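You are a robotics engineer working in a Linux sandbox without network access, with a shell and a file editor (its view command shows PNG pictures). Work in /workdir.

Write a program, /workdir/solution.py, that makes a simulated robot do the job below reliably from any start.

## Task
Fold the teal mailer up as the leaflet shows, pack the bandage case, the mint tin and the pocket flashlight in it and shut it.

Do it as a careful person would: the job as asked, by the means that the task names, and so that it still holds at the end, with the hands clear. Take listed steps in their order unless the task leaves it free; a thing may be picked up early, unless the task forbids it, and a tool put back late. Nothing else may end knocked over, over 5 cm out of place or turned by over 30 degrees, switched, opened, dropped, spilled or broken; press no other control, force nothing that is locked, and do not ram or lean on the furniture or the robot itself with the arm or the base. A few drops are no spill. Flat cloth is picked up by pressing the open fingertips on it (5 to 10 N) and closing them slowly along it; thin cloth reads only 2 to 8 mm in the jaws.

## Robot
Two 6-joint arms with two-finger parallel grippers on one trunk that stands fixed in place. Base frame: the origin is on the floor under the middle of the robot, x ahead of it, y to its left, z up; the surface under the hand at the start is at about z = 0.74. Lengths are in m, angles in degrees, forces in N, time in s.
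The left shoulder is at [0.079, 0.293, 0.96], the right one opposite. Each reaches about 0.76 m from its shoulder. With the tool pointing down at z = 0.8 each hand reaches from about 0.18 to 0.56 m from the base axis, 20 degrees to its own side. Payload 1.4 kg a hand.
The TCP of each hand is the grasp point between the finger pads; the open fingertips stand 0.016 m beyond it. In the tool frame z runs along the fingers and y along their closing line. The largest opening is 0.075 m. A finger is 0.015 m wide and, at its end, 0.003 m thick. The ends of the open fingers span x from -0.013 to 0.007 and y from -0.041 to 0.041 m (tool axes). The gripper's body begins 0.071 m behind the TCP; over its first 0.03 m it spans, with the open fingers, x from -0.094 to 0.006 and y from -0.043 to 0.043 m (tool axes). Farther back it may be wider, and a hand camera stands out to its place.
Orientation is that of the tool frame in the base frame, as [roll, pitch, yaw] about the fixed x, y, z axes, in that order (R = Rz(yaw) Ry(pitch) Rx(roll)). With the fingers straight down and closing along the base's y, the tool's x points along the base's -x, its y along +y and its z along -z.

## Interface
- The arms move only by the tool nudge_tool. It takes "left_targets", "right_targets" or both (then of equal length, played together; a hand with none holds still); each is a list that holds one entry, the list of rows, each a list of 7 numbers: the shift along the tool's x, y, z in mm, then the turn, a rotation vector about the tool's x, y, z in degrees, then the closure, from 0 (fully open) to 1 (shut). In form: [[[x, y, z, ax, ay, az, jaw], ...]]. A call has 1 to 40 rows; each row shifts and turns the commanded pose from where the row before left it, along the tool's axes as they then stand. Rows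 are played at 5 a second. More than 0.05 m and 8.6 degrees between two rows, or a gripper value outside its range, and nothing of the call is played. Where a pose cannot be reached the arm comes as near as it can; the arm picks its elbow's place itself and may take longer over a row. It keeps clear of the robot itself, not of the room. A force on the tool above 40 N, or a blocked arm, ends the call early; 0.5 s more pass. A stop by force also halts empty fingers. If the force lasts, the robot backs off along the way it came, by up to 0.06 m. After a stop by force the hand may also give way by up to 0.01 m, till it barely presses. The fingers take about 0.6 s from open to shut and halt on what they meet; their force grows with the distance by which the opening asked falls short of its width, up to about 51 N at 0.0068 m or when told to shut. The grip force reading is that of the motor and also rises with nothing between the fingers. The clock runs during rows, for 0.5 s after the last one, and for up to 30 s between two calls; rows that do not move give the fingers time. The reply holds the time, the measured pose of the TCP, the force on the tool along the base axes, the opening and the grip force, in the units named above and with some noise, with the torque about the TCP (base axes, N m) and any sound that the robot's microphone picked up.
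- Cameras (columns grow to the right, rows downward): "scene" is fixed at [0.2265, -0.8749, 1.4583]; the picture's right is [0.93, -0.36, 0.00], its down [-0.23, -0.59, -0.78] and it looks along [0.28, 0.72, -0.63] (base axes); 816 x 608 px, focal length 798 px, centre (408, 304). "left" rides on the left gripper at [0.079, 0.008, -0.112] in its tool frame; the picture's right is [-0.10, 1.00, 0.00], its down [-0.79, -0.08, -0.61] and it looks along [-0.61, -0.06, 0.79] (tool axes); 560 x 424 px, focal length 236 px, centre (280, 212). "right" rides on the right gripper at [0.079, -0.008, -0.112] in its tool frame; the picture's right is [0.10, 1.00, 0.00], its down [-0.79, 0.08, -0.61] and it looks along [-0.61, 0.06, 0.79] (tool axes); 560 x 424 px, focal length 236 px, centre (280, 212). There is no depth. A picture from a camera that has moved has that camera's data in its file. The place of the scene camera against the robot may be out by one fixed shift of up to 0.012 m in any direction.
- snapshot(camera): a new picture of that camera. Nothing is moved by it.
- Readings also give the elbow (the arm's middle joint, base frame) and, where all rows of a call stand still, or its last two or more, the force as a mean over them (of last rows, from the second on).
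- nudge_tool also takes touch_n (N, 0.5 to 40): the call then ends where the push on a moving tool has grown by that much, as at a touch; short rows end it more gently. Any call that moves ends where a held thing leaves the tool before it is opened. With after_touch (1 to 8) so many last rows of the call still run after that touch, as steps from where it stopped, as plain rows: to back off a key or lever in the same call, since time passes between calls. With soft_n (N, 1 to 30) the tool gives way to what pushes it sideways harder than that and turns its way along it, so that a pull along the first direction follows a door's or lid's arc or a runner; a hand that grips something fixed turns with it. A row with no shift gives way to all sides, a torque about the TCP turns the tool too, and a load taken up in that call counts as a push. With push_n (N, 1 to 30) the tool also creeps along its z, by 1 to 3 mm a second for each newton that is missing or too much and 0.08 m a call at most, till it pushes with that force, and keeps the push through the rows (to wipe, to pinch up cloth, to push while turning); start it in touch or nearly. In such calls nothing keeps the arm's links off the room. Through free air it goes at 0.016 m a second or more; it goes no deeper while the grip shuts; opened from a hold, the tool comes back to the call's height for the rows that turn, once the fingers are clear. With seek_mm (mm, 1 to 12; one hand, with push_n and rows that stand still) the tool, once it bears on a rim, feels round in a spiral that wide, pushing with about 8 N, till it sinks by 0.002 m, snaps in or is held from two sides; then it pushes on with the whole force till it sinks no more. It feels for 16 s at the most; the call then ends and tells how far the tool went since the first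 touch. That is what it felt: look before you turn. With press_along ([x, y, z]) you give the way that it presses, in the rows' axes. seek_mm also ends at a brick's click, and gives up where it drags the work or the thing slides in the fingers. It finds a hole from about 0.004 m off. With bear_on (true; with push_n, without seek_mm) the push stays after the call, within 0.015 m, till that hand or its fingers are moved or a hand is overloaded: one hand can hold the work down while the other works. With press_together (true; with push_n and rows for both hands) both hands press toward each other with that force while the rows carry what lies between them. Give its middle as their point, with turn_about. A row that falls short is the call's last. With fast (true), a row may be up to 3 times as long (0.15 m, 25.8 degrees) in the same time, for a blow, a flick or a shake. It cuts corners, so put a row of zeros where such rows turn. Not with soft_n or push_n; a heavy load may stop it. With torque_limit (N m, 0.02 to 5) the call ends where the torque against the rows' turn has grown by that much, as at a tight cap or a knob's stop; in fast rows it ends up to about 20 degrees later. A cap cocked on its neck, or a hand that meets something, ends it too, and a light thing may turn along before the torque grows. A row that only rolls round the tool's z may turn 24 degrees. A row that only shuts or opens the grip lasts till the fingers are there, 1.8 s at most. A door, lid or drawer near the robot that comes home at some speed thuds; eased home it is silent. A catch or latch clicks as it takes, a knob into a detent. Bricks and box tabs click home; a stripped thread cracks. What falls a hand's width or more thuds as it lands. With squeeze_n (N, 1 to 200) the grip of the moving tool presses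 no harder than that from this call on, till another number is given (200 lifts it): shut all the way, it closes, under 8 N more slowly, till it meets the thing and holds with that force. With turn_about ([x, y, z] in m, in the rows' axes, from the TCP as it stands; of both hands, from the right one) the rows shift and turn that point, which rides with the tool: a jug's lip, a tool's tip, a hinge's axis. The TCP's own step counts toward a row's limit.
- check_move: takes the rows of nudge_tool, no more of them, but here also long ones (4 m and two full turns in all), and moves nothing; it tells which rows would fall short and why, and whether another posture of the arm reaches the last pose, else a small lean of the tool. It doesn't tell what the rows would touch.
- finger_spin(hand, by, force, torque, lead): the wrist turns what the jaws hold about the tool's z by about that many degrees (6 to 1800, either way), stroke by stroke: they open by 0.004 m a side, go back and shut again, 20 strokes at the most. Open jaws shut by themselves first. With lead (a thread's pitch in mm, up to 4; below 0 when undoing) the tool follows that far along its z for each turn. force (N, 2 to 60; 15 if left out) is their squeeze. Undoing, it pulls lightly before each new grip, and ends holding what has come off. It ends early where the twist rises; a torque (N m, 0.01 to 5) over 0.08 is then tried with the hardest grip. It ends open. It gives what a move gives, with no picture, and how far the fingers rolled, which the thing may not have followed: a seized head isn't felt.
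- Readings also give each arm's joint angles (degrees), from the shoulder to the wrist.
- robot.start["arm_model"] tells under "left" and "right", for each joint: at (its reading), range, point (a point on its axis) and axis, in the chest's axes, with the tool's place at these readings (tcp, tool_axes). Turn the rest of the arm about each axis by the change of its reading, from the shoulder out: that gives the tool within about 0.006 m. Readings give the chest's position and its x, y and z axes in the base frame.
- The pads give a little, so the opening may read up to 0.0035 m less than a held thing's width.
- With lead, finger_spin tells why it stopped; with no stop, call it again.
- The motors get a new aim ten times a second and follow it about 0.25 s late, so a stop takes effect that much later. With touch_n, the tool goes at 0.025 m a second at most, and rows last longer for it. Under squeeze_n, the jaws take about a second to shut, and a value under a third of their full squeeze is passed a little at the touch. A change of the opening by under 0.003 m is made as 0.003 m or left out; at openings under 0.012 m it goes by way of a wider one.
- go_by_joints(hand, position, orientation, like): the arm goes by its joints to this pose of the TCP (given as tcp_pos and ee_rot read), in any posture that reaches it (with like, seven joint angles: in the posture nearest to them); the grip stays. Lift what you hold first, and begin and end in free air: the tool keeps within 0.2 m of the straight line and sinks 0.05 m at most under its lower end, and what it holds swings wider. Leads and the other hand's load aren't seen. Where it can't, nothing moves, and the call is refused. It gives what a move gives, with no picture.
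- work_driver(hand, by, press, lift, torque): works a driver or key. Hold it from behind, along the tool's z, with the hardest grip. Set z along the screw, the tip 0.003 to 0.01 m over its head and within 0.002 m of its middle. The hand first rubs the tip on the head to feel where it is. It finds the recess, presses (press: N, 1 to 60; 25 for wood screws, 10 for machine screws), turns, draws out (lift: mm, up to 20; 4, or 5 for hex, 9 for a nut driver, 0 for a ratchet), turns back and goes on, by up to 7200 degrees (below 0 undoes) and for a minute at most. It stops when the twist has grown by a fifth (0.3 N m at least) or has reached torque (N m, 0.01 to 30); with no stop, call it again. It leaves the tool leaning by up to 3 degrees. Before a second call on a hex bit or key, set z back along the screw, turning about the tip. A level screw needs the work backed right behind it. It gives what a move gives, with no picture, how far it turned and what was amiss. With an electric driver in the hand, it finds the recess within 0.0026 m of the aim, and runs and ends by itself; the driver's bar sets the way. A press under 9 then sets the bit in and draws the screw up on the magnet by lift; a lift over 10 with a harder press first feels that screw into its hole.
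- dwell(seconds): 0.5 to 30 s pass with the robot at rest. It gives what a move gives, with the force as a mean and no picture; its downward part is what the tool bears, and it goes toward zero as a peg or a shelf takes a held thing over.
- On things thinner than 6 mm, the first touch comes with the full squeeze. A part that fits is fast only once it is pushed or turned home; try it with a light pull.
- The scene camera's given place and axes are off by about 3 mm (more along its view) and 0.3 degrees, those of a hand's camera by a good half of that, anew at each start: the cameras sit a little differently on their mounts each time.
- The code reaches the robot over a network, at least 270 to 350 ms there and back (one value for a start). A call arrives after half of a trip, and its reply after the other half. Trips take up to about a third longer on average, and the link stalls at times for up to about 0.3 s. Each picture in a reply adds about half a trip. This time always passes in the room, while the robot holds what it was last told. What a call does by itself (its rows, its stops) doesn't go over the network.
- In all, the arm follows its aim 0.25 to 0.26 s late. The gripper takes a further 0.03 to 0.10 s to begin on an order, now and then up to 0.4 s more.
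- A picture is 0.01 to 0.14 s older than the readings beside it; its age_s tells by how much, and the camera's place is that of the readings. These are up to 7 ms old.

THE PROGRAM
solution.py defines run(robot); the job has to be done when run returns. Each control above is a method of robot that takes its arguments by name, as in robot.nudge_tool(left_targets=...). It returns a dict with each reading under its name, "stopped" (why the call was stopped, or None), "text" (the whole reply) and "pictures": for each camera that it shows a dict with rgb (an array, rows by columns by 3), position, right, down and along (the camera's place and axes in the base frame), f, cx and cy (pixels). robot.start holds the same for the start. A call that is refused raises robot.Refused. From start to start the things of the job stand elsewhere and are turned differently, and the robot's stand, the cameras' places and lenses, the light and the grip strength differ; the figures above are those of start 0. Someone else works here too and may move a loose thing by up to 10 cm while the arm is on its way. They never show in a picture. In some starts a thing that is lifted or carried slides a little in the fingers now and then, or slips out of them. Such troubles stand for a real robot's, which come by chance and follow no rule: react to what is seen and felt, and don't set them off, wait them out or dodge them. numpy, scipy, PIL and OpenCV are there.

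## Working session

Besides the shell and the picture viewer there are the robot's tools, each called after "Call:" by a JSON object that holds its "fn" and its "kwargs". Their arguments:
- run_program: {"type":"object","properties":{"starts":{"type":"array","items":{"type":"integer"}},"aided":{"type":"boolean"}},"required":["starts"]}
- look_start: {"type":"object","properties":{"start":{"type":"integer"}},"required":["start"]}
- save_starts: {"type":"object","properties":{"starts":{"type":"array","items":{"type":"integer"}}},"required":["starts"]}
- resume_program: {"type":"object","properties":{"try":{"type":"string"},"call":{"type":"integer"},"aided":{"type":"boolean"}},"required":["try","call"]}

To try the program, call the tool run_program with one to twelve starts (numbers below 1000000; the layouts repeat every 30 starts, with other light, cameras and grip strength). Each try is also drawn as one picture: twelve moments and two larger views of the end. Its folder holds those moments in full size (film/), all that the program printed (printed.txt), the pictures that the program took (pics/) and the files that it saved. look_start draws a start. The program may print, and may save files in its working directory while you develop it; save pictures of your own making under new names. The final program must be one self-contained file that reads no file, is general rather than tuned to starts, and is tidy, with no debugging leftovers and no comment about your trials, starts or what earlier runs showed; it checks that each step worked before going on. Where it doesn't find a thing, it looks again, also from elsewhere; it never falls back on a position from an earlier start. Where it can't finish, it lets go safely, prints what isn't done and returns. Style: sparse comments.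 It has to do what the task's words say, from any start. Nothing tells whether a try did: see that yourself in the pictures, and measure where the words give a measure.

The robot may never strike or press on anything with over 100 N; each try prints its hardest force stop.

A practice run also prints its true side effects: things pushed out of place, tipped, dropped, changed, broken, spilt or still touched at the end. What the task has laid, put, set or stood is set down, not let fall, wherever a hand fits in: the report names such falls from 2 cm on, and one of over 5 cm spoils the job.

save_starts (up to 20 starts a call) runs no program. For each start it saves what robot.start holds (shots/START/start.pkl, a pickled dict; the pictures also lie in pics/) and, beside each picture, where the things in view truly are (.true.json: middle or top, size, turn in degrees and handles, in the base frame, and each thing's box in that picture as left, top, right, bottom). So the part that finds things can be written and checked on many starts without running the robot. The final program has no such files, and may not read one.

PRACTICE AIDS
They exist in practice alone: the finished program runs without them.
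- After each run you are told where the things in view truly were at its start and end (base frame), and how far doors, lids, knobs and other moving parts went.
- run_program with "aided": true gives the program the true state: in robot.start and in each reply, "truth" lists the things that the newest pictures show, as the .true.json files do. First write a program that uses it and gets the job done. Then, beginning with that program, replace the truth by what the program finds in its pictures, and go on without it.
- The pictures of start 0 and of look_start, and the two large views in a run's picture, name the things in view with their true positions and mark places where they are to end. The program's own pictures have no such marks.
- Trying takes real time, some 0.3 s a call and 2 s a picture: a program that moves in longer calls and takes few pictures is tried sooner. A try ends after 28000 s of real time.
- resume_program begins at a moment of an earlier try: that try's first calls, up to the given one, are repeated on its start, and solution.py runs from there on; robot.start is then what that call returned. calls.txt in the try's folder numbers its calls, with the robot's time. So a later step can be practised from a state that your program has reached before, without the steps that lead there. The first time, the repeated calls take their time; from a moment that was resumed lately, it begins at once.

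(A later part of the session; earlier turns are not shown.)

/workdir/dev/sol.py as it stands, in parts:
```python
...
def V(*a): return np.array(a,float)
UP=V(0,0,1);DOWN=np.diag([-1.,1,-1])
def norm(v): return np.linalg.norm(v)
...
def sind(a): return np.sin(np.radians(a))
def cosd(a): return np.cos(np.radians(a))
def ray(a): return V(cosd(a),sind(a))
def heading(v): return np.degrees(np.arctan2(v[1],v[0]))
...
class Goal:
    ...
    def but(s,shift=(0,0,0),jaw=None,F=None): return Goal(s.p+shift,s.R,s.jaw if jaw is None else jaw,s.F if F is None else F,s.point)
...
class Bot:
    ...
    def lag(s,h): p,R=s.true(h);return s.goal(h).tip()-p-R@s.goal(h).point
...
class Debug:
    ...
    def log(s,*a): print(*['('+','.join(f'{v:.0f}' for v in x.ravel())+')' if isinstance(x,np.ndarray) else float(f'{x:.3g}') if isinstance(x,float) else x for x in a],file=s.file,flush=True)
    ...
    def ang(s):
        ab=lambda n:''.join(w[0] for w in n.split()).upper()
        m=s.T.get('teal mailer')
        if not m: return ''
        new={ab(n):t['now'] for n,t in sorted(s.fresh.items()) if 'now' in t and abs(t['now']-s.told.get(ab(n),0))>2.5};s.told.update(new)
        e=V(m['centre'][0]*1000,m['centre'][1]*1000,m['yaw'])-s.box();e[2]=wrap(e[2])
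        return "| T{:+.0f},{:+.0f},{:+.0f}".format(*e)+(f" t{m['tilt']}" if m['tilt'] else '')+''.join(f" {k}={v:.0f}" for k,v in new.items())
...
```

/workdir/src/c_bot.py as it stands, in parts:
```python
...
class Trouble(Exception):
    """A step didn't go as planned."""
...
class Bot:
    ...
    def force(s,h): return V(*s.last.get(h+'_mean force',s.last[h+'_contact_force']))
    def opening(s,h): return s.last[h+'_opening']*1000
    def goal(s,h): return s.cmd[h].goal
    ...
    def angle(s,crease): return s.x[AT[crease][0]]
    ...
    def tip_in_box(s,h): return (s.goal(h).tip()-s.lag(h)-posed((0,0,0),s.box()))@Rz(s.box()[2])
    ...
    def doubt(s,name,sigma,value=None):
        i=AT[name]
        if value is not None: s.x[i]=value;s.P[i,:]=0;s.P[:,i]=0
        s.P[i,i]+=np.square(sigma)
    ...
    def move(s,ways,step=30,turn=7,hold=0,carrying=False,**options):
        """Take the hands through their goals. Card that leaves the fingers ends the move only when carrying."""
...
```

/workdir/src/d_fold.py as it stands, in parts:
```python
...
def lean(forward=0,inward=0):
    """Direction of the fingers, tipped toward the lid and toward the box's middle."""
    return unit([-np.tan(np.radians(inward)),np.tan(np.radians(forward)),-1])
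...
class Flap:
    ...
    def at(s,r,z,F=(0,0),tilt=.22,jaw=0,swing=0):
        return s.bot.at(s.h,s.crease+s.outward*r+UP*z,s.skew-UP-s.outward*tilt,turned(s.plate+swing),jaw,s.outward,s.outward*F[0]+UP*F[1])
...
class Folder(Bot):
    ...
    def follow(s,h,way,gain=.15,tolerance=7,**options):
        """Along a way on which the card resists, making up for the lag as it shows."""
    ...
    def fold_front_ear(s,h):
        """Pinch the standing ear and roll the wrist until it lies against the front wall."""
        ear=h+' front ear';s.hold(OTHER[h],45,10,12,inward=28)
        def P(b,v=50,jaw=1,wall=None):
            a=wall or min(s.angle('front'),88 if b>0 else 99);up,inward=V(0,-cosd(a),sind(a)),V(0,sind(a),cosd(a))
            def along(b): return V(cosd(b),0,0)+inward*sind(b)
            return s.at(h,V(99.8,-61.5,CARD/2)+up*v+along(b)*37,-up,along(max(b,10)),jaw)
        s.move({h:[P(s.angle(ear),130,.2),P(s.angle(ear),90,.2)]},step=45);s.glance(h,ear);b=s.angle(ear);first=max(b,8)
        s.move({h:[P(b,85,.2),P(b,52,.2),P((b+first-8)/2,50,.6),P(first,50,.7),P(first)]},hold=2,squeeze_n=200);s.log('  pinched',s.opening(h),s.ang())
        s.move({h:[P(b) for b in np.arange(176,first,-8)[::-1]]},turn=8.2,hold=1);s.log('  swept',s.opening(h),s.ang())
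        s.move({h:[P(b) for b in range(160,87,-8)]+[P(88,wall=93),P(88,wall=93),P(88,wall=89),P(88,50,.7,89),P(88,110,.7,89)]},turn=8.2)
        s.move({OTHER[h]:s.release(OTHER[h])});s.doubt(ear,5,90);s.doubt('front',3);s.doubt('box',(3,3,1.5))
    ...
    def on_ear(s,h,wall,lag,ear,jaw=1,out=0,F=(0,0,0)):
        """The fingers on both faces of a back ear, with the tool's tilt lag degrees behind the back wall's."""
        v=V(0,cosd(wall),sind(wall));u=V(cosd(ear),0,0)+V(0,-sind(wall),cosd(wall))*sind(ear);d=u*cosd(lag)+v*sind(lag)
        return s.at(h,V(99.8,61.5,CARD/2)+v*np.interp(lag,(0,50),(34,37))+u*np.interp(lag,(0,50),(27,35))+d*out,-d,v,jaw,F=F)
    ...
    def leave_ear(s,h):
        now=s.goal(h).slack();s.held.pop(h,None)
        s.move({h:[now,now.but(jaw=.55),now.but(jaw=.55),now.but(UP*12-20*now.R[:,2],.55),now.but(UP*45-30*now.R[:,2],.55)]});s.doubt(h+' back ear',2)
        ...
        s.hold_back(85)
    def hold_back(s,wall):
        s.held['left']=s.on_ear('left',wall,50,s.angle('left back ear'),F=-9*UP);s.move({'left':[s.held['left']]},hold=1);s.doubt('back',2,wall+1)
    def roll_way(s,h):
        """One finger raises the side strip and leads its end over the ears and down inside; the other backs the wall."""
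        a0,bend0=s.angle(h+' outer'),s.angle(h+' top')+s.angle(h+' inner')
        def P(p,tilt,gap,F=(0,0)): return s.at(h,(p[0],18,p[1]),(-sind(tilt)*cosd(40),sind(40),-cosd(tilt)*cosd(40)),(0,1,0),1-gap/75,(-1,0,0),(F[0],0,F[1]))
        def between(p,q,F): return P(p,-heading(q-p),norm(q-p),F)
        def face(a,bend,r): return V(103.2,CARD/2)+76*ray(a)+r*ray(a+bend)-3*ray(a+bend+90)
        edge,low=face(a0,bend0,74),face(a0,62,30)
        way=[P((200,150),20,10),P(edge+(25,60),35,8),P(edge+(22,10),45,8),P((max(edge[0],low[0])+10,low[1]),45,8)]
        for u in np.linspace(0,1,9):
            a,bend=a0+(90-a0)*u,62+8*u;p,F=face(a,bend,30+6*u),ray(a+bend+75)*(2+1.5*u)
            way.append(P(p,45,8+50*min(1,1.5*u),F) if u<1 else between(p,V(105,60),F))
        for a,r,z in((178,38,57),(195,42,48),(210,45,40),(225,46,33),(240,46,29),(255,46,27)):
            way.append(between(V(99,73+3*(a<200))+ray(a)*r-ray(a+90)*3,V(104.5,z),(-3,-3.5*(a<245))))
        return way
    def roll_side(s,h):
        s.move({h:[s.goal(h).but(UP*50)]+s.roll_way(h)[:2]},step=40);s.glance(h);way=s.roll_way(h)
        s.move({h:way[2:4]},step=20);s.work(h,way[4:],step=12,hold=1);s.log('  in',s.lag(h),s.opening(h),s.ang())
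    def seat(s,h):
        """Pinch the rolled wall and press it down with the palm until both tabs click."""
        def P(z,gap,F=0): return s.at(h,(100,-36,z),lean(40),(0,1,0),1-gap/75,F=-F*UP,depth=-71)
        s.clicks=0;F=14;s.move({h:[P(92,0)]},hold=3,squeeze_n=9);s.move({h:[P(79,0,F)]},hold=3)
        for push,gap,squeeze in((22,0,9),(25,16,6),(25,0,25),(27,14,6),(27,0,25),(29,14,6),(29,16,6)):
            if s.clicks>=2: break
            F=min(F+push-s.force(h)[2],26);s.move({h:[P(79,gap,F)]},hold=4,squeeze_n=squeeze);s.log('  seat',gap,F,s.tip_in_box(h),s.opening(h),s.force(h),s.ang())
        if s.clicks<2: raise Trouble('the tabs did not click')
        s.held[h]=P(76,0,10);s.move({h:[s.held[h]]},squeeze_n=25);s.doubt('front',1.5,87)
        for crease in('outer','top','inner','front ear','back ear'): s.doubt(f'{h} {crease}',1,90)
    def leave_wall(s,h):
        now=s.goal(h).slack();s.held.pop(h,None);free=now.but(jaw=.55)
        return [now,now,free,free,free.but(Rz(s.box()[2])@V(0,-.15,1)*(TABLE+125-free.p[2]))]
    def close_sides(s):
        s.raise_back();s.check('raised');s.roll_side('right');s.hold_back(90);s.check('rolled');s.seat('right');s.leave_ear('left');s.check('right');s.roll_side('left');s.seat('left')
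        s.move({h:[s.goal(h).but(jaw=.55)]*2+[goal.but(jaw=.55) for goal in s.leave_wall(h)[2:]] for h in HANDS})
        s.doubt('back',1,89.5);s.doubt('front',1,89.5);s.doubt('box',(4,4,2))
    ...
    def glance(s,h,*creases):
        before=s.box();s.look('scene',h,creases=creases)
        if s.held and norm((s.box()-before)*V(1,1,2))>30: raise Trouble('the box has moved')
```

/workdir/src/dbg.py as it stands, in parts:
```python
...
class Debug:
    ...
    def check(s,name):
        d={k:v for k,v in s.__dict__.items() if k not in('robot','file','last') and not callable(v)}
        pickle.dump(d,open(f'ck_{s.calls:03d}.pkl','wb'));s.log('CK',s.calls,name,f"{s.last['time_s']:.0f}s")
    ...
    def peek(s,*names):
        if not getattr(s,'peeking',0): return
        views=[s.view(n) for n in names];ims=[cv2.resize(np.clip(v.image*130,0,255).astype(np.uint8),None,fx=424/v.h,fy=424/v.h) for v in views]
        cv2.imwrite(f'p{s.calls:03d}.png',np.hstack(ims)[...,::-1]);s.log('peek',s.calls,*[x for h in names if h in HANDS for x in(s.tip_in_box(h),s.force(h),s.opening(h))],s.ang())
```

```bash
cd /workdir && cat tmp/build.py tmp/fake.py; head -40 tmp/t2.py; ls shots | head -50; ls shots/0 shots/0/pics; nproc; free -g
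```

```text
import glob,sys
src=''.join(open(f).read() for f in sorted(glob.glob('/workdir/src/?_*.py')))
open('/workdir/dev/sol.py','w').write(src+open('/workdir/src/dbg.py').read()+'''
class Dev(Debug,Job):
    def go(s,first=None,last=None):
        import traceback,time
        try:
            for name,step in s.steps():
                if first and first not in name: continue
                first=None;s.log('==',name,s.calls,f'cpu{time.process_time():.0f}');step()
                if last and last in name: break
            s.check('END');s.log(s.ang())
        except Trouble as e: s.check('GAVE UP');s.log(e,s.ang())
        except Exception: s.log(traceback.format_exc()[-900:])
''')
import pickle,sys
for f in('a_geo','b_vis','c_bot','d_fold'): exec(open(f'/workdir/src/{f}.py').read())
class Rb: start=pickle.load(open('/workdir/shots/0/start.pkl','rb'))
class Fake(Folder):
    rec=None;stage=''
    def log(s,*a): pass
    ang=check=log_limit=peek=log
    def look(s,*a,**k): pass
    def move(s,ways,step=30,turn=7,hold=0,**k):
        for h,p in s.plan(ways,step,turn).items():
            s.cmd[h]=p[-1];s.rec+=[(s.stage,h,c) for c in p[1:]]
        s.clicks=2
    def true(s,h): return (s.goal(h).p,s.goal(h).R) if h in s.cmd else Folder.true(s,h)
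    def opening(s,h): return 9
def record(pose):
    s=Fake(Rb);s.rec=[];s.x[AT['box']]=pose;s.park();s.rec=[]
    def go(n,f,*a): s.stage=n;f(*a);s.park()
    go('front',s.fold_front)
    for h in HANDS: go('fear'+h[0],s.fold_front_ear,h)
    for h in HANDS: go('bear'+h[0],s.fold_back_ear,h)
    for h in HANDS: go('curl'+h[0],s.curl_side,h)
    go('sides',s.close_sides)
    return s
def handpts(jaw):
    F=[(x,(1-jaw)*37.5+t,z) for x,z,t in((6,16,2.5),(-4,16,2.5),(-25,-8,6),(6,-8,6),(-50,-30,13),(6,-30,13),(-94,-52,21),(6,-60,24))];F=np.array(F)
    return np.vstack([F,F*[1,-1,1],grid((-94,6),(-43,43),(-95,-71)),grid((-80,-10),(-32,32),(-200,-140)),grid((76,100),(-18,18),(-133,-109))])
import sys,pickle,json,glob,os,time;sys.path.insert(0,'/workdir/dev');os.chdir('/workdir/tmp')
from sol import *
L=pickle.load(open('leaf.pkl','rb'))
for k in range(30):
    class Rb: start=pickle.load(open(f'../shots/{k}/start.pkl','rb'))
    Tr={}
    for f in glob.glob(f'../shots/{k}/pics/*.true.json'): Tr.update({t['name']:t for t in json.load(open(f))['things']})
    tr=lambda n:V(Tr[n]['centre'][0]*1000,Tr[n]['centre'][1]*1000,Tr[n]['yaw'])
    s=Dev(Rb);s.x[AT['box']]=tr('teal mailer');s.leaflet=L[k];s.items={n:tr(n) for n in ITEMS};t=time.time()
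    s.choose_poses();r=s.route(s.box(),s.front_pose);gap=min(s.leaflet_gap(posed(FOOTPRINT,p)) for p in r[1:]);busy=s.busy()
    out=f'{k} A{s.front_pose.round()} B{s.side_pose.round()} g{gap:.0f},{s.leaflet_gap(posed(np.vstack([FOOTPRINT,SIDE_WORK]),s.side_pose)):.0f}'
    for it in sorted(ITEMS,key=lambda item:s.items[item][0]):
        h=s.hand_for(it)
        if s.in_the_way(it,busy):
            g=s.best_grip(h,it,False);sp=s.free_spot(h,it,busy);out+=f' | {it[0]} '+('PULL' if g is None else f'{g.turn%180},{g.tilt},{g.slant}')+f' {sp[:2]}';s.items[it]=sp
            if s.in_the_way(it,busy): out+=' STILL'
    print(out.replace('.',''),f'{time.time()-t:.0f}s' if k==0 else '')
0
1
10
11
12
13
14
15
16
17
18
19
2
20
21
22
23
24
25
26
27
28
29
3
4
5
6
7
8
9
shots/0:
pics
start.pkl

shots/0/pics:
000_left.json
000_left.png
000_left.true.json
000_right.json
000_right.png
000_right.true.json
000_scene.json
000_scene.png
000_scene.true.json
2
               total        used        free      shared  buff/cache   available
Mem:               3           0           3           0           0           3
Swap:              0           0           0
```

```bash
cd /workdir && ls runs | tail -12; tmp/lg '' 087_start32 | sed -n '/close the sides/,$p' | cut -c1-220
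```

```text
082_start31
083_start31
084_start31
085_start31
086_start31
087_start32
087_start33
087_start34
087_start35
087_start46
087_start49
088_start33
== close the sides 370 cpu35
CK 370 close the sides 630s
look 373 glance 0.3% (368,-8,-92)  | T+11,-9,-1
  pinch (-2,0,-0) 2.2 | T+11,-6,-2 LBE=108
  swung (2,1,-2) | T+14,-8,-3 BW=48 LBE=76
look 381 glance 0.0% (371,-8,-93) back=48 lbe=76 | T+11,-8,-2
  pinch (-3,1,1) 2.2 | T+12,-8,-1
  swung (-4,-2,2) | T+11,-6,+1 BW=92 LOW=0 RBE=99
look 390 glance 0.5% (370,-5,-90) back=92 | T+12,-9,-2
  pinch (-1,0,1) 2.2 | T+12,-9,-2
CK 397 raised 676s
look 400 glance 0.1% (404,19,-89) back=83 | T+12,-9,-2 BW=84 LOW=3
  in (-12,-17,-17) 32.9 | T+17,-0,-1 RBE=93 RFE=90 RIW=118 ROW=90 RWT=24
CK 403 rolled 690s
  seat 0 11.9 (84,-23,89) 34.0 (-5,-2,19) | T+19,-0,+0 BW=90 RIW=112 RWT=39
  seat 16 17.8 (84,-23,86) 35.3 (-4,0,24) | T+19,-0,+0
  seat 0 19.0 (88,-24,84) 28.3 (-5,-1,25) | T+19,-0,+0 RWT=44
  seat 14 21.3 (88,-25,82) 28.1 (-2,2,25) | T+19,-0,+0
  seat 0 23.0 (91,-26,80) 20.5 (-4,-2,28) | T+19,-0,+0 RBE=90 RIW=115 RWT=51
  seat 14 24.4 (91,-26,79) 19.6 (-2,2,27) | T+19,-0,+0 RWT=54
  seat 16 26 (92,-26,79) 19.1 (-3,2,28) | T+19,-0,+0
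TROUBLE the tabs did not click | T+19,-0,+0
STOP 414 row 1 (right hand): the held thing left the tool; the commanded 
  searched 0.144 0.134 (449,9,-93)
look 421 achieve 14.4% (404,19,-89) back=91 | T+3,-29,-5 t43 FW=82 LFE=71 RBE=87 RIW=66 ROW=48 RWT=32
CK 421 GAVE UP 723s
could not close the sides | T+3,-29,-5 t43
```

```bash
cd /workdir && tmp/lg '' 087_start34 | sed -n '/curl the left/,$p' | cut -c1-220
```

```text
== curl the left side 180 cpu18
CK 180 fold the left top 317s
look 185 glance 0.0% (381,65,-84)  | T+0,+8,+1
  push (3,0) | T+0,+8,+1
  lift (-3,90) | T+0,+8,+1 LIW=84 LWT=9
look 195 achieve 0.0% (381,64,-84) li=40 | T+0,+9,+1 LIW=41 LWT=-0
== curl the right side 195 cpu19
CK 195 fold the right top 346s
look 200 glance 0.3% (381,65,-84)  | T-0,+8,+1
  push (-5,0) | T-0,+8,+1
  lift (-3,88) | T-0,+8,+1 RIW=78 RWT=11
look 209 achieve 0.0% (381,64,-84) ri=37 | T-0,+8,+1 RIW=38 RWT=-0
== close the sides 209 cpu20
CK 209 close the sides 374s
look 212 glance 0.1% (381,64,-84)  | T-0,+8,+1
  pinch (1,-1,2) 2.1 | T-0,+6,+1 LBE=97
  swung (4,-0,2) | T-0,+6,+1 BW=49 LBE=76
look 220 glance 0.0% (383,64,-85) back=50 lbe=76 | T-2,+6,+2
  pinch (-0,2,1) 2.1 | T-2,+7,+2 RBE=97
  swung (1,0,0) | T-2,+6,+3 BW=91
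look 229 glance 0.0% (381,63,-84) back=91 | T-0,+7,+2
  pinch (-1,-1,1) 2.1 | T+1,+7,+1
CK 236 raised 420s
look 239 glance 0.0% (405,21,-91) back=84 | T+0,+10,+2 BW=85
STOP 241 row 31 (right hand): the held thing left the tool; the commanded
  in (-1,-6,-7) 20.1 | T-2,+12,-0 LBE=79 RBE=90 RFE=90 RIW=130 ROW=90 RWT=33
CK 243 rolled 436s
  seat 0 17.3 (97,-36,83) 8.9 (-1,1,22) | T-1,+12,+2 BW=90 RIW=119 RWT=60
  seat 16 20.5 (95,-37,82) 16.0 (-2,1,22) | T-1,+11,+2 RIW=105 RWT=69
  seat 0 23.7 (97,-38,80) 8.7 (-3,-2,26) | T-1,+12,+2 RIW=110
  seat 14 24.2 (96,-38,80) 13.9 (-1,-0,27) | T-1,+11,+2
  seat 0 24.3 (98,-39,78) 8.9 (-3,-1,26) | T-1,+12,+2 RWT=72
EXTRA 251 heard click, click
  seat 14 26 (97,-39,76) 13.9 (-2,1,25) | T-1,+11,+2 RIW=90 RWT=91
CK 253 right 458s
look 256 glance 0.0% (404,23,-91) back=89 rbe=90 ro=90 rt=90 ri=90 | T-0,+10,+2
  in (20,13,8) 20.1 | T+1,+10,+2 LBE=90 LFE=100 LIW=67 LOW=4
  seat 0 7.97 (-100,-49,84) 2.3 (-10,2,22) | T+3,+9,+1 BW=87 LFE=91
  seat 16 10.6 (-100,-46,79) 16.1 (-5,1,19) | T+3,+9,+1 FW=91 LBE=87
  seat 0 17.1 (-104,-46,79) 2.9 (-6,3,26) | T+3,+9,+1 LFE=86
  seat 14 18.0 (-100,-46,79) 13.9 (-4,1,25) | T+3,+9,+1
  seat 0 20.4 (-104,-47,76) 2.7 (-5,2,27) | T+3,+9,+1
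  seat 14 21.9 (-100,-47,75) 13.7 (-4,0,27) | T+3,+9,+1
  seat 16 23.8 (-100,-48,75) 16.7 (-4,-0,28) | T+3,+9,+1
TROUBLE the tabs did not click | T+3,+9,+1
  searched 0.677 0.418 (406,-113,-125)
look 275 achieve 41.8% (406,-113,-125)  | T-113,-7,+39 t55 FW=88 LFE=45 LIW=51 LWT=-3 RWT=87
CK 275 GAVE UP 501s
could not close the sides | T-113,-7,+39 t55
```

```bash
cd /workdir && cat tmp/sheet.py; ls runs/087_start32 | tr '\n' ' '; ls runs/087_start32/film | tr '\n' ' '; grep -n "" runs/087_start32/calls.txt | sed -n '396,410p' | cut -c1-200
```

```text
import sys,glob,os
from PIL import Image,ImageDraw
# usage: sheet.py [run] cols scale crop(x0,y0,x1,y1 or -) names...
a=sys.argv[1:]
d=sorted(glob.glob('/workdir/runs/*'))[-1]
if a[0].startswith('r'): d=glob.glob('/workdir/runs/%03d_*'%int(a.pop(0)[1:]))[0]
cols=int(a[0]);sc=float(a[1]);crop=None if a[2]=='-' else tuple(map(int,a[2].split(',')))
fs=[]
for n in a[3:]: fs+=sorted(glob.glob(f'{d}/pics/*{n}*.png')) or sorted(glob.glob(f'{d}/{n}*.png'))
ims=[]
for f in fs:
    im=Image.open(f).convert('RGB')
    if crop: im=im.crop(crop)
    im=im.resize((int(im.width*sc),int(im.height*sc)),Image.LANCZOS); ImageDraw.Draw(im).text((3,3),os.path.basename(f),fill=(255,255,0)); ims.append(im)
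w=max(i.width for i in ims);h=max(i.height for i in ims)
W=Image.new('RGB',(w*cols,h*((len(ims)+cols-1)//cols)))
for k,i in enumerate(ims): W.paste(i,(k%cols*w,k//cols*h))
W.save('/workdir/tmp/a.png')
calls.txt ck_007.pkl ck_022.pkl ck_043.pkl ck_132.pkl ck_145.pkl ck_159.pkl ck_172.pkl ck_194.pkl ck_206.pkl ck_220.pkl ck_232.pkl ck_278.pkl ck_287.pkl ck_316.pkl ck_339.pkl ck_354.pkl ck_370.pkl ck_397.pkl ck_403.pkl ck_421.pkl film film.png log.txt pics printed.txt solution.py v004_go.png v007_locate_leaflet.png v009_sight.png v022_achieve.png v024_sight.png v026_sight.png v043_achieve.png v046_stroke.png v052_stroke.png v055_stroke.png v061_stroke.png v064_stroke.png v070_stroke.png v073_stroke.png v079_stroke.png v082_stroke.png v088_stroke.png v091_stroke.png v097_stroke.png v100_stroke.png v106_stroke.png v109_stroke.png v115_stroke.png v118_stroke.png v124_stroke.png v132_achieve.png v135_stroke.png v141_stroke.png v145_achieve.png v148_glance.png v159_pry.png v163_glance.png v172_achieve.png v175_stroke.png v181_stroke.png v184_stroke.png v190_stroke.png v194_achieve.png v198_glance.png v206_achieve.png v210_glance.png v220_achieve.png v224_glance.png v232_achieve.png v237_glance.png v246_glance.png v255_glance.png v264_glance.png v278_achieve.png v287_achieve.png v292_glance.png v298_glance.png v307_glance.png v316_achieve.png v321_glance.png v330_glance.png v339_achieve.png v344_glance.png v354_achieve.png v359_glance.png v370_achieve.png v373_glance.png v381_glance.png v390_glance.png v400_glance.png v421_achieve.png 00_0s.png 01_63s.png 02_128s.png 03_201s.png 04_302s.png 05_362s.png 06_415s.png 07_499s.png 08_581s.png 09_635s.png 10_679s.png 11_724s.png 396:396 674.4 s nudge_tool
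397:397 675.9 s nudge_tool
398:398 678.6 s nudge_tool
399:399 678.9 s snapshot
400:400 679.5 s snapshot
401:401 681.7 s nudge_tool
402:402 688.9 s nudge_tool
403:403 690.1 s nudge_tool
404:404 692.0 s nudge_tool
405:405 694.3 s nudge_tool
406:406 696.1 s nudge_tool
407:407 698.2 s nudge_tool
408:408 700.5 s nudge_tool
409:409 702.4 s nudge_tool
410:410 704.2 s nudge_tool
```

View /workdir/runs/087_start32/v400_glance.png

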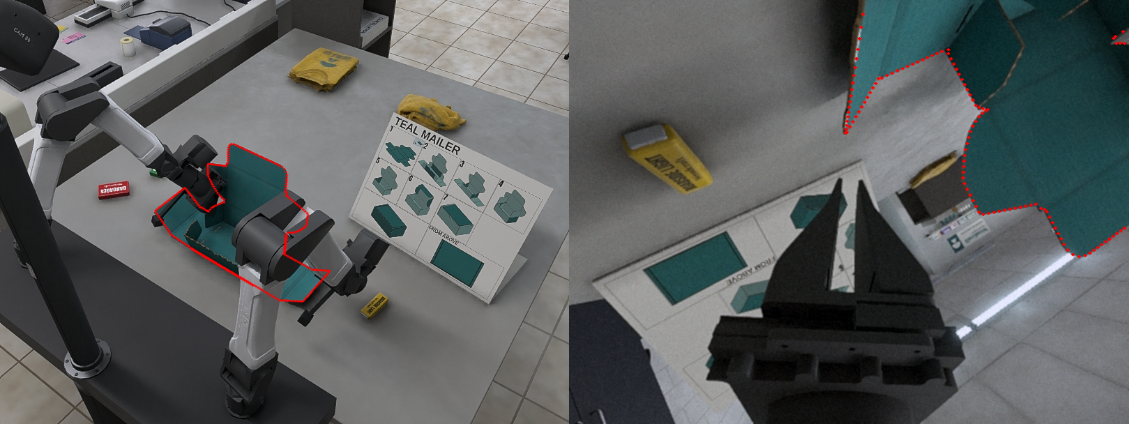

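```bash
cd /workdir && for r in 081_start31 087_start32 087_start34 087_start49; do echo "## $r"; tmp/lg '' $r | sed -n '/fold the front wall/,/== close the sides/p' | grep -E "^==|achieve|TROUBLE|STOP" | sed -E 's/look [0-9]+ achieve//; s/cpu.*//' | cut -c1-170; done
```

```text
## 081_start31
## 087_start32
== fold the front wall 145 
 0.1% (417,-1,-87) front=88 lfe=-38 rfe=-38 | T+11,-10,-2 FW=88 LFE=-39 RFE=-39
== shift the blank 172 
 0.1% (380,-0,-90)  | T+12,-9,-1
== fold the left front ear 194 
 0.0% (383,-1,-93) lfe=90 | T+12,-8,-1 LFE=85
== fold the right front ear 206 
TROUBLE a pose is out of reach | T+11,-8,-1 RFE=161
 0.0% (383,-1,-93) rfe=-4 | T+5,+3,-1 FW=81 LFE=77 RFE=92
 0.1% (376,9,-92) rfe=90 | T+12,-8,-2 FW=74 RFE=92
== fold the left back ear 232 
TROUBLE a panel could not be lifted | T+11,-9,-1 LBE=17
 1.2% (368,3,-92) front=85 | T+11,-18,-1
STOP 279 row 15 (right hand): the force on the tool passed its limit at 4
TROUBLE stopped in row 15 (right hand): the force on the t | T+10,-18,-1
 1.2% (368,2,-92)  | T+11,-19,-1
 0.3% (368,-8,-92) lbe=110 | T+11,-9,-1 LBE=94
== fold the right back ear 316 
 0.1% (368,-8,-92) rbe=96 | T+11,-8,-1 RBE=95
== curl the left side 339 
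 0.1% (368,-8,-92) lo=5 li=40 | T+11,-9,-1 LIW=37 LOW=6 LWT=1
== curl the right side 354 
 0.1% (368,-8,-92) ri=31 | T+11,-9,-1 RIW=34 RWT=-0
== close the sides 370 
## 087_start34
== fold the front wall 62 
 0.0% (426,68,-78) front=88 lfe=-38 rfe=-38 | T+1,+8,+1 FW=87 LFE=-38 RFE=-38
== shift the blank 90 
 0.0% (378,69,-85)  | T+1,+7,+2
== fold the left front ear 112 
 0.0% (380,65,-86) lfe=90 | T+0,+8,+1 FW=87 LFE=86
== fold the right front ear 124 
 0.0% (381,65,-84) rfe=90 | T+0,+8,+1 RFE=86
== fold the left back ear 136 
 0.0% (381,65,-84) lbe=97 | T+0,+8,+1 LBE=94
== fold the right back ear 157 
 0.0% (381,65,-84) rbe=96 | T+0,+8,+1 RBE=94
== curl the left side 180 
 0.0% (381,64,-84) li=40 | T+0,+9,+1 LIW=41 LWT=-0
== curl the right side 195 
 0.0% (381,64,-84) ri=37 | T-0,+8,+1 RIW=38 RWT=-0
== close the sides 209 
## 087_start49
== fold the front wall 93 
 0.0% (426,0,267) front=88 lfe=-37 rfe=-39 | T-11,+3,+1 FW=87 LFE=-39 RFE=-39
== shift the blank 121 
 0.0% (387,1,269)  | T-11,+2,-0
== fold the left front ear 134 
 0.0% (389,1,268) lfe=90 | T-11,+3,+0 LFE=86
== fold the right front ear 146 
 0.0% (392,1,271) rfe=90 | T-11,+2,+0 RFE=85
== fold the left back ear 158 
 0.0% (392,1,271) lbe=97 | T-11,+2,+0 LBE=94
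== fold the right back ear 179 
 0.0% (393,0,271) rbe=96 | T-12,+3,+0 RBE=94
== curl the left side 200 
 0.0% (393,-0,271) li=39 | T-12,+3,+0 LIW=40 LWT=-0
== curl the right side 216 
 0.0% (393,0,271) ri=36 | T-12,+3,+0 RIW=38 RWT=-0
== close the sides 232 
```

```bash
cd /workdir && tmp/lg '' 081_start31 | sed -n '/== close the sides/,/== pack/p' | cut -c1-200;  tmp/lg '' 087_start49 | sed -n '/== close the sides/,$p' | cut -c1-200
```

```text
== close the sides 238 cpu1
CK 238 close the sides 406s
look 241 glance 0.1% (356,29,-93)  | T-14,+0,+0
  pinch (2,-1,3) 2.1 | T-15,+0,+0
  swung (-0,0,5) | T-11,-3,+1 BW=51 LBE=75
look 249 glance 0.0% (360,26,-92) back=50 lbe=76 | T-14,+0,+0
  pinch (2,2,3) 2.1 | T-14,+0,+0
  swung (3,2,2) | T-14,-1,-1 BW=92
look 258 glance 0.5% (361,25,-93) back=92 | T-15,+0,+0
  pinch (-6,2,-4) 2.3 | T-13,+0,-1 LBE=78
CK 265 raised 450s
look 268 glance 0.0% (406,19,-91) back=85 | T-15,+1,-0 BW=86
STOP 270 row 31 (right hand): the held thing left the tool; the commanded
  in (-1,-7,-5) 20.7 | T-15,+2,-0 RBE=90 RFE=90 RIW=127 ROW=90 RWT=37
CK 272 rolled 466s
  seat 0 15.6 (97,-35,85) 8.9 (-3,-1,22) | T-14,+1,-0 RIW=116 RWT=64
  seat 16 18.6 (95,-36,83) 16.1 (-3,-2,24) | T-14,+1,-0 RIW=101 RWT=72
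  seat 0 19.2 (97,-37,83) 10.1 (-2,-2,26) | T-14,+1,-0 RIW=110 RWT=69
  seat 14 20.1 (96,-36,83) 13.7 (-3,-1,26) | T-14,+1,-0
  seat 0 21.5 (98,-37,81) 8.9 (-3,-3,26) | T-14,+1,-0 RWT=72
EXTRA 280 heard click, click
  seat 14 24.7 (98,-40,77) 13.7 (-2,1,26) | T-14,+1,-0 RIW=92 RWT=88
CK 282 right 486s
look 285 glance 0.0% (406,19,-91) back=89 rbe=90 ro=90 rt=90 ri=90 | T-14,+1,-0 BW=90 FW=88
  in (8,3,-1) 21.5 | T-14,+1,-0 BW=87 LBE=90 LFE=90 LIW=132 LOW=90 LWT=30
  seat 0 13.6 (-101,-40,83) 8.7 (-6,3,22) | T-14,+1,-0 LIW=115 LWT=65
  seat 16 16.3 (-99,-40,83) 15.8 (-4,-1,24) | T-14,+1,-0 LIW=103 LWT=72
  seat 0 17.6 (-101,-40,83) 9.9 (-4,2,27) | T-14,+1,-0 LIW=110 LWT=69
  seat 14 17.3 (-100,-40,83) 14.3 (-3,1,25) | T-14,+1,-0
  seat 0 18.9 (-102,-41,82) 8.7 (-3,3,26) | T-14,+1,-0 LWT=72
EXTRA 295 heard click, click
  seat 14 21.4 (-102,-42,79) 13.7 (-3,-1,26) | T-14,+1,-0 LIW=96 LWT=85
look 301 achieve 0.0% (407,20,-91) front=89 lbe=90 lo=91 lt=90 li=90 | T-14,-0,+0 LIW=89 LWT=91 RIW=89
== pack the mint tin 301 cpu3
== close the sides 232 cpu22
CK 232 close the sides 395s
look 235 glance 0.1% (393,0,271)  | T-12,+3,+0
  pinch (-3,0,-2) 2.1 | T-12,+1,+0 LBE=98
  swung (1,-1,-4) | T-11,+1,+0 BW=50 LBE=76
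look 243 glance 0.0% (394,-2,271) back=50 lbe=76 | T-12,+3,+1
  pinch (1,3,1) 2.1 | T-12,+3,+1 RBE=97
  swung (2,1,0) | T-12,+3,+1 BW=92
look 251 glance 0.1% (393,-2,271) back=92 | T-11,+3,+1
  pinch (-2,-1,-1) 2.1 | T-10,+2,-0
LIMIT 254 right (54,48,88,65,129,119) (354,-56,777)
EXTRA 255 left hand out of reach, approached as far as the arm can row 26 (row 26: the arm would meet the other arm; short by 0.005 m and 4.0 degrees)
EXTRA 255 right hand out of reach, approached as far as the arm can row 26 (row 26: the arm would meet the other arm; short by 0.007 m and 3.0 degrees)
TROUBLE a pose is out of reach | T-8,+17,-71 LBE=65 RBE=81
LIMIT 257 right (49,57,66,88,104,118) (312,-25,785)
LIMIT 258 right (50,54,66,88,104,118) (313,-21,797)
LIMIT 259 right (51,44,69,88,104,118) (314,-10,857)
  searched 0.548 0.463 (378,8,-83)
look 263 achieve 54.8% (405,20,-90)  | T-16,+29,-73 BW=44 RBE=90
CK 263 GAVE UP 453s
could not close the sides | T-16,+29,-73
```

```bash
cd /workdir && cp -r src tmp/src_ctx11 && python3 - <<'E'
import re
p='src/d_fold.py';t=open(p).read()
a=t.index("    def roll_way(s,h):");b=t.index("    def leave_wall(s,h):")
new='''    def roll_way(s,h):
        """One finger raises the side strip and leads its end over the ears and down inside; the other backs the wall."""
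        a0,bend0=s.angle(h+' outer'),s.angle(h+' top')+s.angle(h+' inner')
        def P(p,tilt,gap,F=(0,0)): return s.at(h,(p[0],18,p[1]),(-sind(tilt)*cosd(40),sind(40),-cosd(tilt)*cosd(40)),(0,1,0),1-gap/75,(-1,0,0),(F[0],0,F[1]))
        def between(p,q,F): return P(p,-heading(q-p),norm(q-p),F)
        def face(a,bend,r): return V(103.2,CARD/2)+76*ray(a)+r*ray(a+bend)-3*ray(a+bend+90)
        edge,low=face(a0,bend0,74),face(a0,62,30);rise=[]
        come=[P((200,150),20,10),P(edge+(25,60),35,8),P(edge+(22,10),45,8),P((max(edge[0],low[0])+10,low[1]),45,8)]
        for u in np.linspace(0,1,9):
            a,bend=a0+(90-a0)*u,62+8*u;p,F=face(a,bend,30+6*u),ray(a+bend+75)*(2+1.5*u)
            rise.append(P(p,45,8+50*min(1,1.5*u),F) if u<1 else between(p,V(105,60),F))
        inside=((178,38,57,4),(195,42,48,6),(210,45,40,7),(225,46,33,8),(240,46,29,7),(255,46,27,4))
        return come,rise,[between(V(99,73+3*(a<200))+ray(a)*r-ray(a+90)*3,V(104.5,z),(-3,-F)) for a,r,z,F in inside]
    def roll_side(s,h):
        s.move({h:[s.goal(h).but(UP*50)]+s.roll_way(h)[0][:2]},step=40);s.glance(h);come,rise,inside=s.roll_way(h)
        s.move({h:come[2:]},step=20);s.peek(h,'scene')
        for i in range(0,9,3): s.follow(h,rise[i:i+3],step=12,tolerance=12);s.peek(h,'scene')
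        s.follow(h,inside,step=12,squeeze_n=6);s.log('  in',s.lag(h),s.opening(h),s.ang())
    def seat(s,h):
        """Pinch the rolled wall and press it down with the palm until both tabs click."""
        def P(z,gap,F=0): return s.at(h,(100,-36,z),lean(40),(0,1,0),1-gap/75,F=-F*UP,depth=-71)
        s.clicks=0;F=14;s.move({h:[P(92,0)]},hold=3,squeeze_n=9);s.log('  pinched',s.opening(h),s.ang());s.move({h:[P(79,0,F)]},hold=3,squeeze_n=3)
        for push,gap,squeeze in((24,0,3),(27,0,3),(27,14,6),(27,0,25),(29,14,6),(29,0,3),(29,16,6)):
            if s.clicks>=2: break
            F=min(F+push-s.force(h)[2],26);s.move({h:[P(79,gap,F)]},hold=4,squeeze_n=squeeze);s.log('  seat',gap,F,s.tip_in_box(h),s.opening(h),s.force(h),s.ang())
        if s.clicks<2: raise Trouble('the tabs did not click')
        s.held[h]=P(76,0,10);s.move({h:[s.held[h]]},squeeze_n=25);s.doubt('front',1.5,87)
        for crease in('outer','top','inner','front ear','back ear'): s.doubt(f'{h} {crease}',1,90)
'''
t=t[:a]+new+t[b:]
open(p,'w').write(t)
E
PRE="s.peeking=1;s.roll_side('left');s.seat('left');return" tmp/rs 087_start34 253 'close the sides' 'close the sides'; cat solution.py
```

```text
import sys; sys.path.insert(0,'/workdir/dev')
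from sol import *
def run(robot):
    s=Dev(robot,'/workdir/runs/087_start34/ck_253.pkl')
    s.peeking=1;s.roll_side('left');s.seat('left');return
    s.go('close the sides','close the sides')
```

Call:
{"fn": "resume_program", "kwargs": {"try": "087_start34", "call": 253, "aided": true}}

```text
start 34: the program crashed; ended at 511 s after 37 calls; force stops 0; side effects: welcome box left front ear is still touched; welcome box right side is still touched; welcome box right inner is still touched; welcome box right roll is still touched; picture: runs/089_start34/film.png
truly, at the start (base frame, m): teal mailer middle [0.481, 0.141, 0.741], turned -36.0 degrees; bandage case middle [0.294, 0.435, 0.748], turned 87.0 degrees; teal mailer inside top [0.484, 0.145, 0.743], turned -36.0 degrees; mint tin middle [0.379, 0.452, 0.748], turned 98.0 degrees; pocket flashlight middle [0.297, -0.439, 0.748], turned 20.0 degrees; teal mailer left front ear middle [0.322, 0.139, 0.741], turned to -0.0 degrees (shut 90.0, open 0.0); teal mailer front wall middle [0.425, 0.063, 0.741], turned to 0.0 degrees (shut 90.0, open 0.0); teal mailer right front ear middle [0.528, -0.011, 0.741], turned to -0.0 degrees (shut 90.0, open 0.0); teal mailer left outer wall middle [0.369, 0.223, 0.741], turned to 0.0 degrees (shut 90.0, open 0.0); teal mailer left wall top middle [0.338, 0.246, 0.741], turned to 0.0 degrees (shut 90.0, open 0.0); mail time stamp middle [0.35, 0.94, 0.83], turned 180.0 degrees; teal mailer left inner wall middle [0.307, 0.268, 0.741], turned to 0.0 degrees (shut 90.0, open 0.0); teal mailer right outer wall middle [0.594, 0.06, 0.741], turned to 0.0 degrees (shut 90.0, open 0.0); teal mailer left back ear middle [0.434, 0.294, 0.741], turned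 to 0.0 degrees (shut 90.0, open 0.0); teal mailer right wall top middle [0.625, 0.037, 0.741], turned to 0.0 degrees (shut 90.0, open 0.0); teal mailer back wall middle [0.539, 0.22, 0.741], turned to -0.0 degrees (shut 90.0, open 0.0)
truly, at the end (base frame, m): teal mailer middle [0.403, 0.033, 0.741], turned -88.0 degrees; bandage case middle [0.294, 0.435, 0.748], turned 87.0 degrees; pocket flashlight middle [0.354, -0.443, 0.748], turned -28.0 degrees; teal mailer left back ear middle [0.435, 0.134, 0.777], turned to 89.5 degrees (shut 90.0, open 0.0); teal mailer right outer wall middle [0.406, -0.07, 0.777], turned to 89.9 degrees (shut 90.0, open 0.0); teal mailer right inner wall middle [0.406, -0.064, 0.777], turned to 90.1 degrees (shut 90.0, open 0.0); teal mailer right back ear middle [0.442, -0.066, 0.777], turned to 89.6 degrees (shut 90.0, open 0.0); teal mailer right wall top middle [0.406, -0.067, 0.812], turned to 90.3 degrees (shut 90.0, open 0.0); teal mailer right front ear middle [0.373, -0.068, 0.775], turned to 89.6 degrees (shut 90.0, open 0.0); teal mailer left outer wall middle [0.398, 0.172, 0.745], turned to 5.3 degrees (shut 90.0, open 0.0); teal mailer left front ear middle [0.365, 0.139, 0.775], turned to 75.7 degrees (shut 90.0, open 0.0); teal mailer left wall top middle [0.397, 0.211, 0.748], turned to 1.0 degrees (shut 90.0, open 0.0); teal mailer left inner wall middle [0.396, 0.221, 0.783], turned to 71.8 degrees (shut 90.0, open 0.0); teal mailer back wall middle [0.466, 0.035, 0.777], turned to 87.0 degrees (shut 90.0, open 0.0); teal mailer left lid wing middle [0.469, 0.154, 0.872], turned to -1.3 degrees (shut 90.0, open 0.0); teal mailer right lid wing middle [0.476, -0.083, 0.873], turned to 0.3 degrees (shut 90.0, open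 0.0)
truly, parts that move: teal mailer left front ear turns from 90 (shut) to 0 (open) degrees: -0 at the start, -76 to 163.5 on the way, 75.7 at the end; teal mailer front wall turns from 90 (shut) to 0 (open) degrees: 0 at the start, 0 to 161 on the way, 87.9 at the end; teal mailer right front ear turns from 90 (shut) to 0 (open) degrees: -0 at the start, -76 to 167.3 on the way, 89.6 at the end; teal mailer left outer wall turns from 90 (shut) to 0 (open) degrees: 0 at the start, 0 to 21.7 on the way, 5.3 at the end; teal mailer left wall top turns from 90 (shut) to 0 (open) degrees: 0 at the start, -0.1 to 11 on the way, 1 at the end; teal mailer left inner wall turns from 90 (shut) to 0 (open) degrees: 0 at the start, 0 to 135.4 on the way, 71.8 at the end; teal mailer right outer wall turns from 90 (shut) to 0 (open) degrees: 0 at the start, 0 to 90.4 on the way, 89.9 at the end; teal mailer left back ear turns from 90 (shut) to 0 (open) degrees: 0 at the start, 0 to 172 on the way, 89.5 at the end
Traceback (most recent call last):
  File "solution.py", line 5, in run
    s.peeking=1;s.roll_side('left');s.seat('left');return
                                    ~~~~~~^^^^^^^^
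  File "/workdir/dev/sol.py", line 574, in seat
    if s.clicks<2: raise Trouble('the tabs did not click')
                   ^^^^^^^^^^^^^^^^^^^^^^^^^^^^^^^^^^^^^^^
sol.Trouble: the tabs did not click
```

```bash
cd /workdir && tmp/lg '' | cut -c1-200 | head -40; python3 tmp/sheet.py 2 0.7 - p0 p2; ls runs/089*/p[0-9]*.png
```

```text
look 256 glance 0.0% (404,23,-91) back=89 rbe=90 ro=90 rt=90 ri=90 | T-0,+10,+2
peek 259 (-247,14,24) (-0,1,1) 9.7 | T-0,+10,+2
  follow (-186,15,45) (-4,3,-1) 17.1 | T-0,+10,+2 LIW=68 LOW=11 LWT=7
  follow (-178,15,60) (-1,3,1) 26.8 | T-0,+10,+2 LOW=19
peek 263 (-178,15,60) (1,1,-2) 26.8 | T-0,+10,+2
  follow (-143,12,85) (-5,6,2) 45.4 | T-0,+10,+2 LIW=92 LOW=22 LWT=11
  follow (-129,12,90) (-1,6,4) 55.5 | T-0,+10,+2 LOW=14
peek 267 (-129,12,90) (1,3,-0) 55.5 | T-0,+10,+2
  follow (-89,6,85) (-0,12,12) 58.5 | T-0,+10,+2 LIW=135 LOW=11
  follow (-88,16,94) (-2,2,3) 58.5 | T-0,+10,+2 LIW=132 LWT=8
  follow (-71,20,91) (0,-2,1) 47.5 | T-0,+10,+2 LBE=86 LIW=106 LOW=6 LWT=4
peek 272 (-71,20,91) (-1,0,0) 47.5 | T-0,+10,+2
  follow (-60,-19,37) (2,37,31) 50.5 | T-0,+10,+2 LBE=90 LIW=72 LWT=1
  follow (-53,13,58) (-4,5,10) 50.5 | T-0,+10,+2 LBE=93
  follow (-54,14,58) (-3,4,10) 50.5 | T-0,+10,+2
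  follow (-63,9,33) (-1,9,10) 41.4 | T-0,+10,+2
  follow (-62,10,33) (-2,8,9) 41.4 | T-0,+10,+2
  follow (-62,10,33) (-2,8,9) 41.4 | T-0,+10,+2
  follow (-70,27,38) (-14,-9,-9) 25.5 | T-0,+10,+2 LBE=104
  follow (-78,23,34) (-6,-5,-5) 19.6 | T-0,+10,+2 LBE=95
  follow (-80,23,33) (-5,-5,-4) 19.6 | T-0,+10,+2 LFE=83
  in (-5,5,-4) 19.6 | T-0,+10,+2
  pinched 2.3 | T-0,+10,+2 LBE=90
  seat 0 18.8 (-99,-31,85) 2.9 (-1,1,21) | T-0,+10,+2
  seat 0 25.0 (-100,-33,80) 2.9 (0,1,24) | T-0,+10,+2
  seat 14 26 (-101,-29,77) 14.1 (4,1,20) | T-0,+10,+2 LFE=76
  seat 0 26 (-100,-28,77) 2.5 (5,2,21) | T-1,+10,+3 LFE=84
  seat 14 26 (-101,-29,76) 14.4 (5,1,19) | T-1,+10,+3 LFE=77
  seat 0 26 (-101,-28,76) 2.5 (5,2,18) | T-1,+10,+3 BW=87 LFE=84
  seat 16 26 (-102,-29,75) 15.6 (5,1,19) | T-1,+10,+3 LFE=76
runs/089_start34/p259.png
runs/089_start34/p263.png
runs/089_start34/p267.png
runs/089_start34/p272.png
```

View /workdir/tmp/a.png

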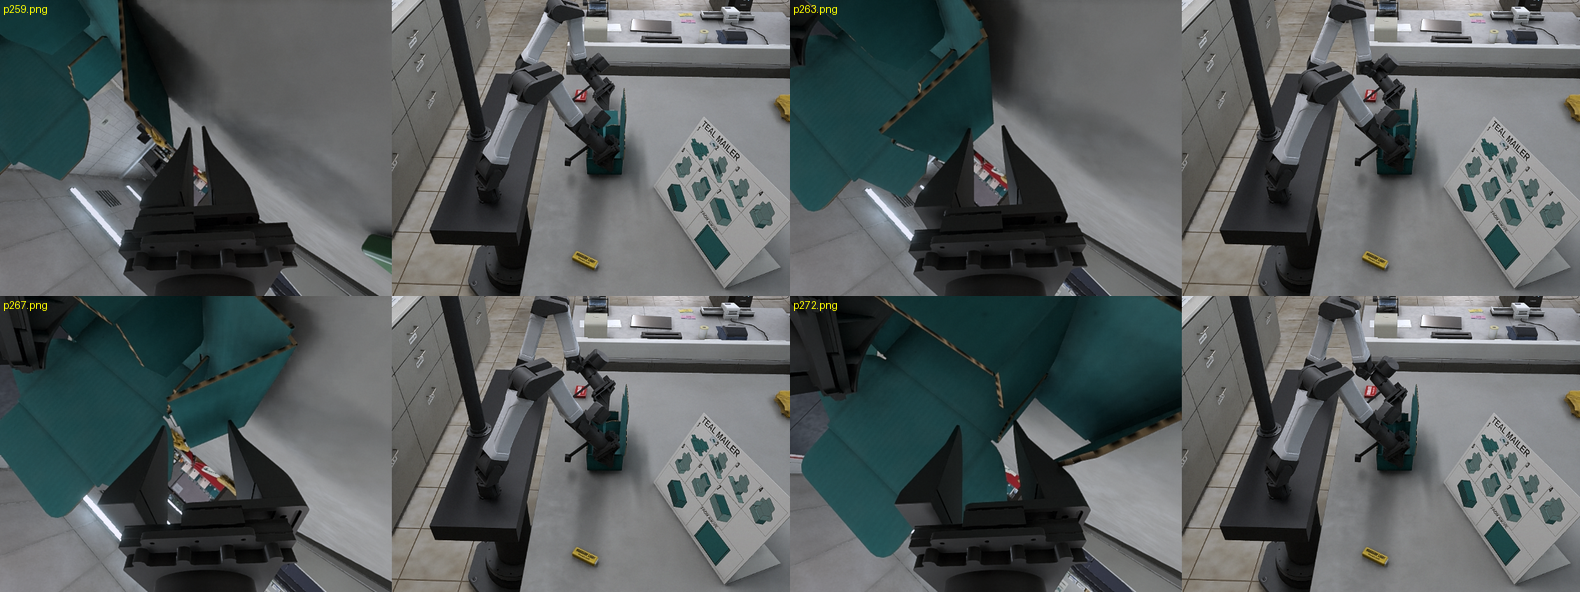

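```bash
cd /workdir && python3 - <<'E'
p='src/d_fold.py';t=open(p).read()
t=t.replace("s.seat('right');s.leave_ear('left');s.check('right')","s.seat('right');s.turn_ear_in('left');s.check('right')")
t=t.replace("    def hold_back(s,wall):","""    def turn_ear_in(s,h):
        \"\"\"An ear that stands out over the side strip would keep it down.\"\"\"
        s.move({h:[s.on_ear(h,90,50,ear) for ear in(s.angle(h+' back ear'),100)]},hold=1);s.log('  ear',s.lag(h),s.ang());s.leave_ear(h);s.doubt(h+' back ear',2,94)
    def hold_back(s,wall):""")
t=t.replace("[P(b) for b in range(160,87,-8)]+[P(88,wall=93),P(88,wall=93),P(88,wall=89),P(88,50,.7,89),P(88,110,.7,89)]","[P(b) for b in range(160,95,-8)]+[P(95,wall=93),P(95,wall=93),P(95,wall=89),P(93,50,.7,89),P(92,110,.7,89)]")
open(p,'w').write(t)
E
PRE="s.roll_side('right');s.hold_back(90);s.check('rolled');s.seat('right');s.turn_ear_in('left');s.check('right');s.roll_side('left');s.seat('left');return" tmp/rs 087_start34 236 'close the sides' 'close the sides'
```

```text
(no output)
```

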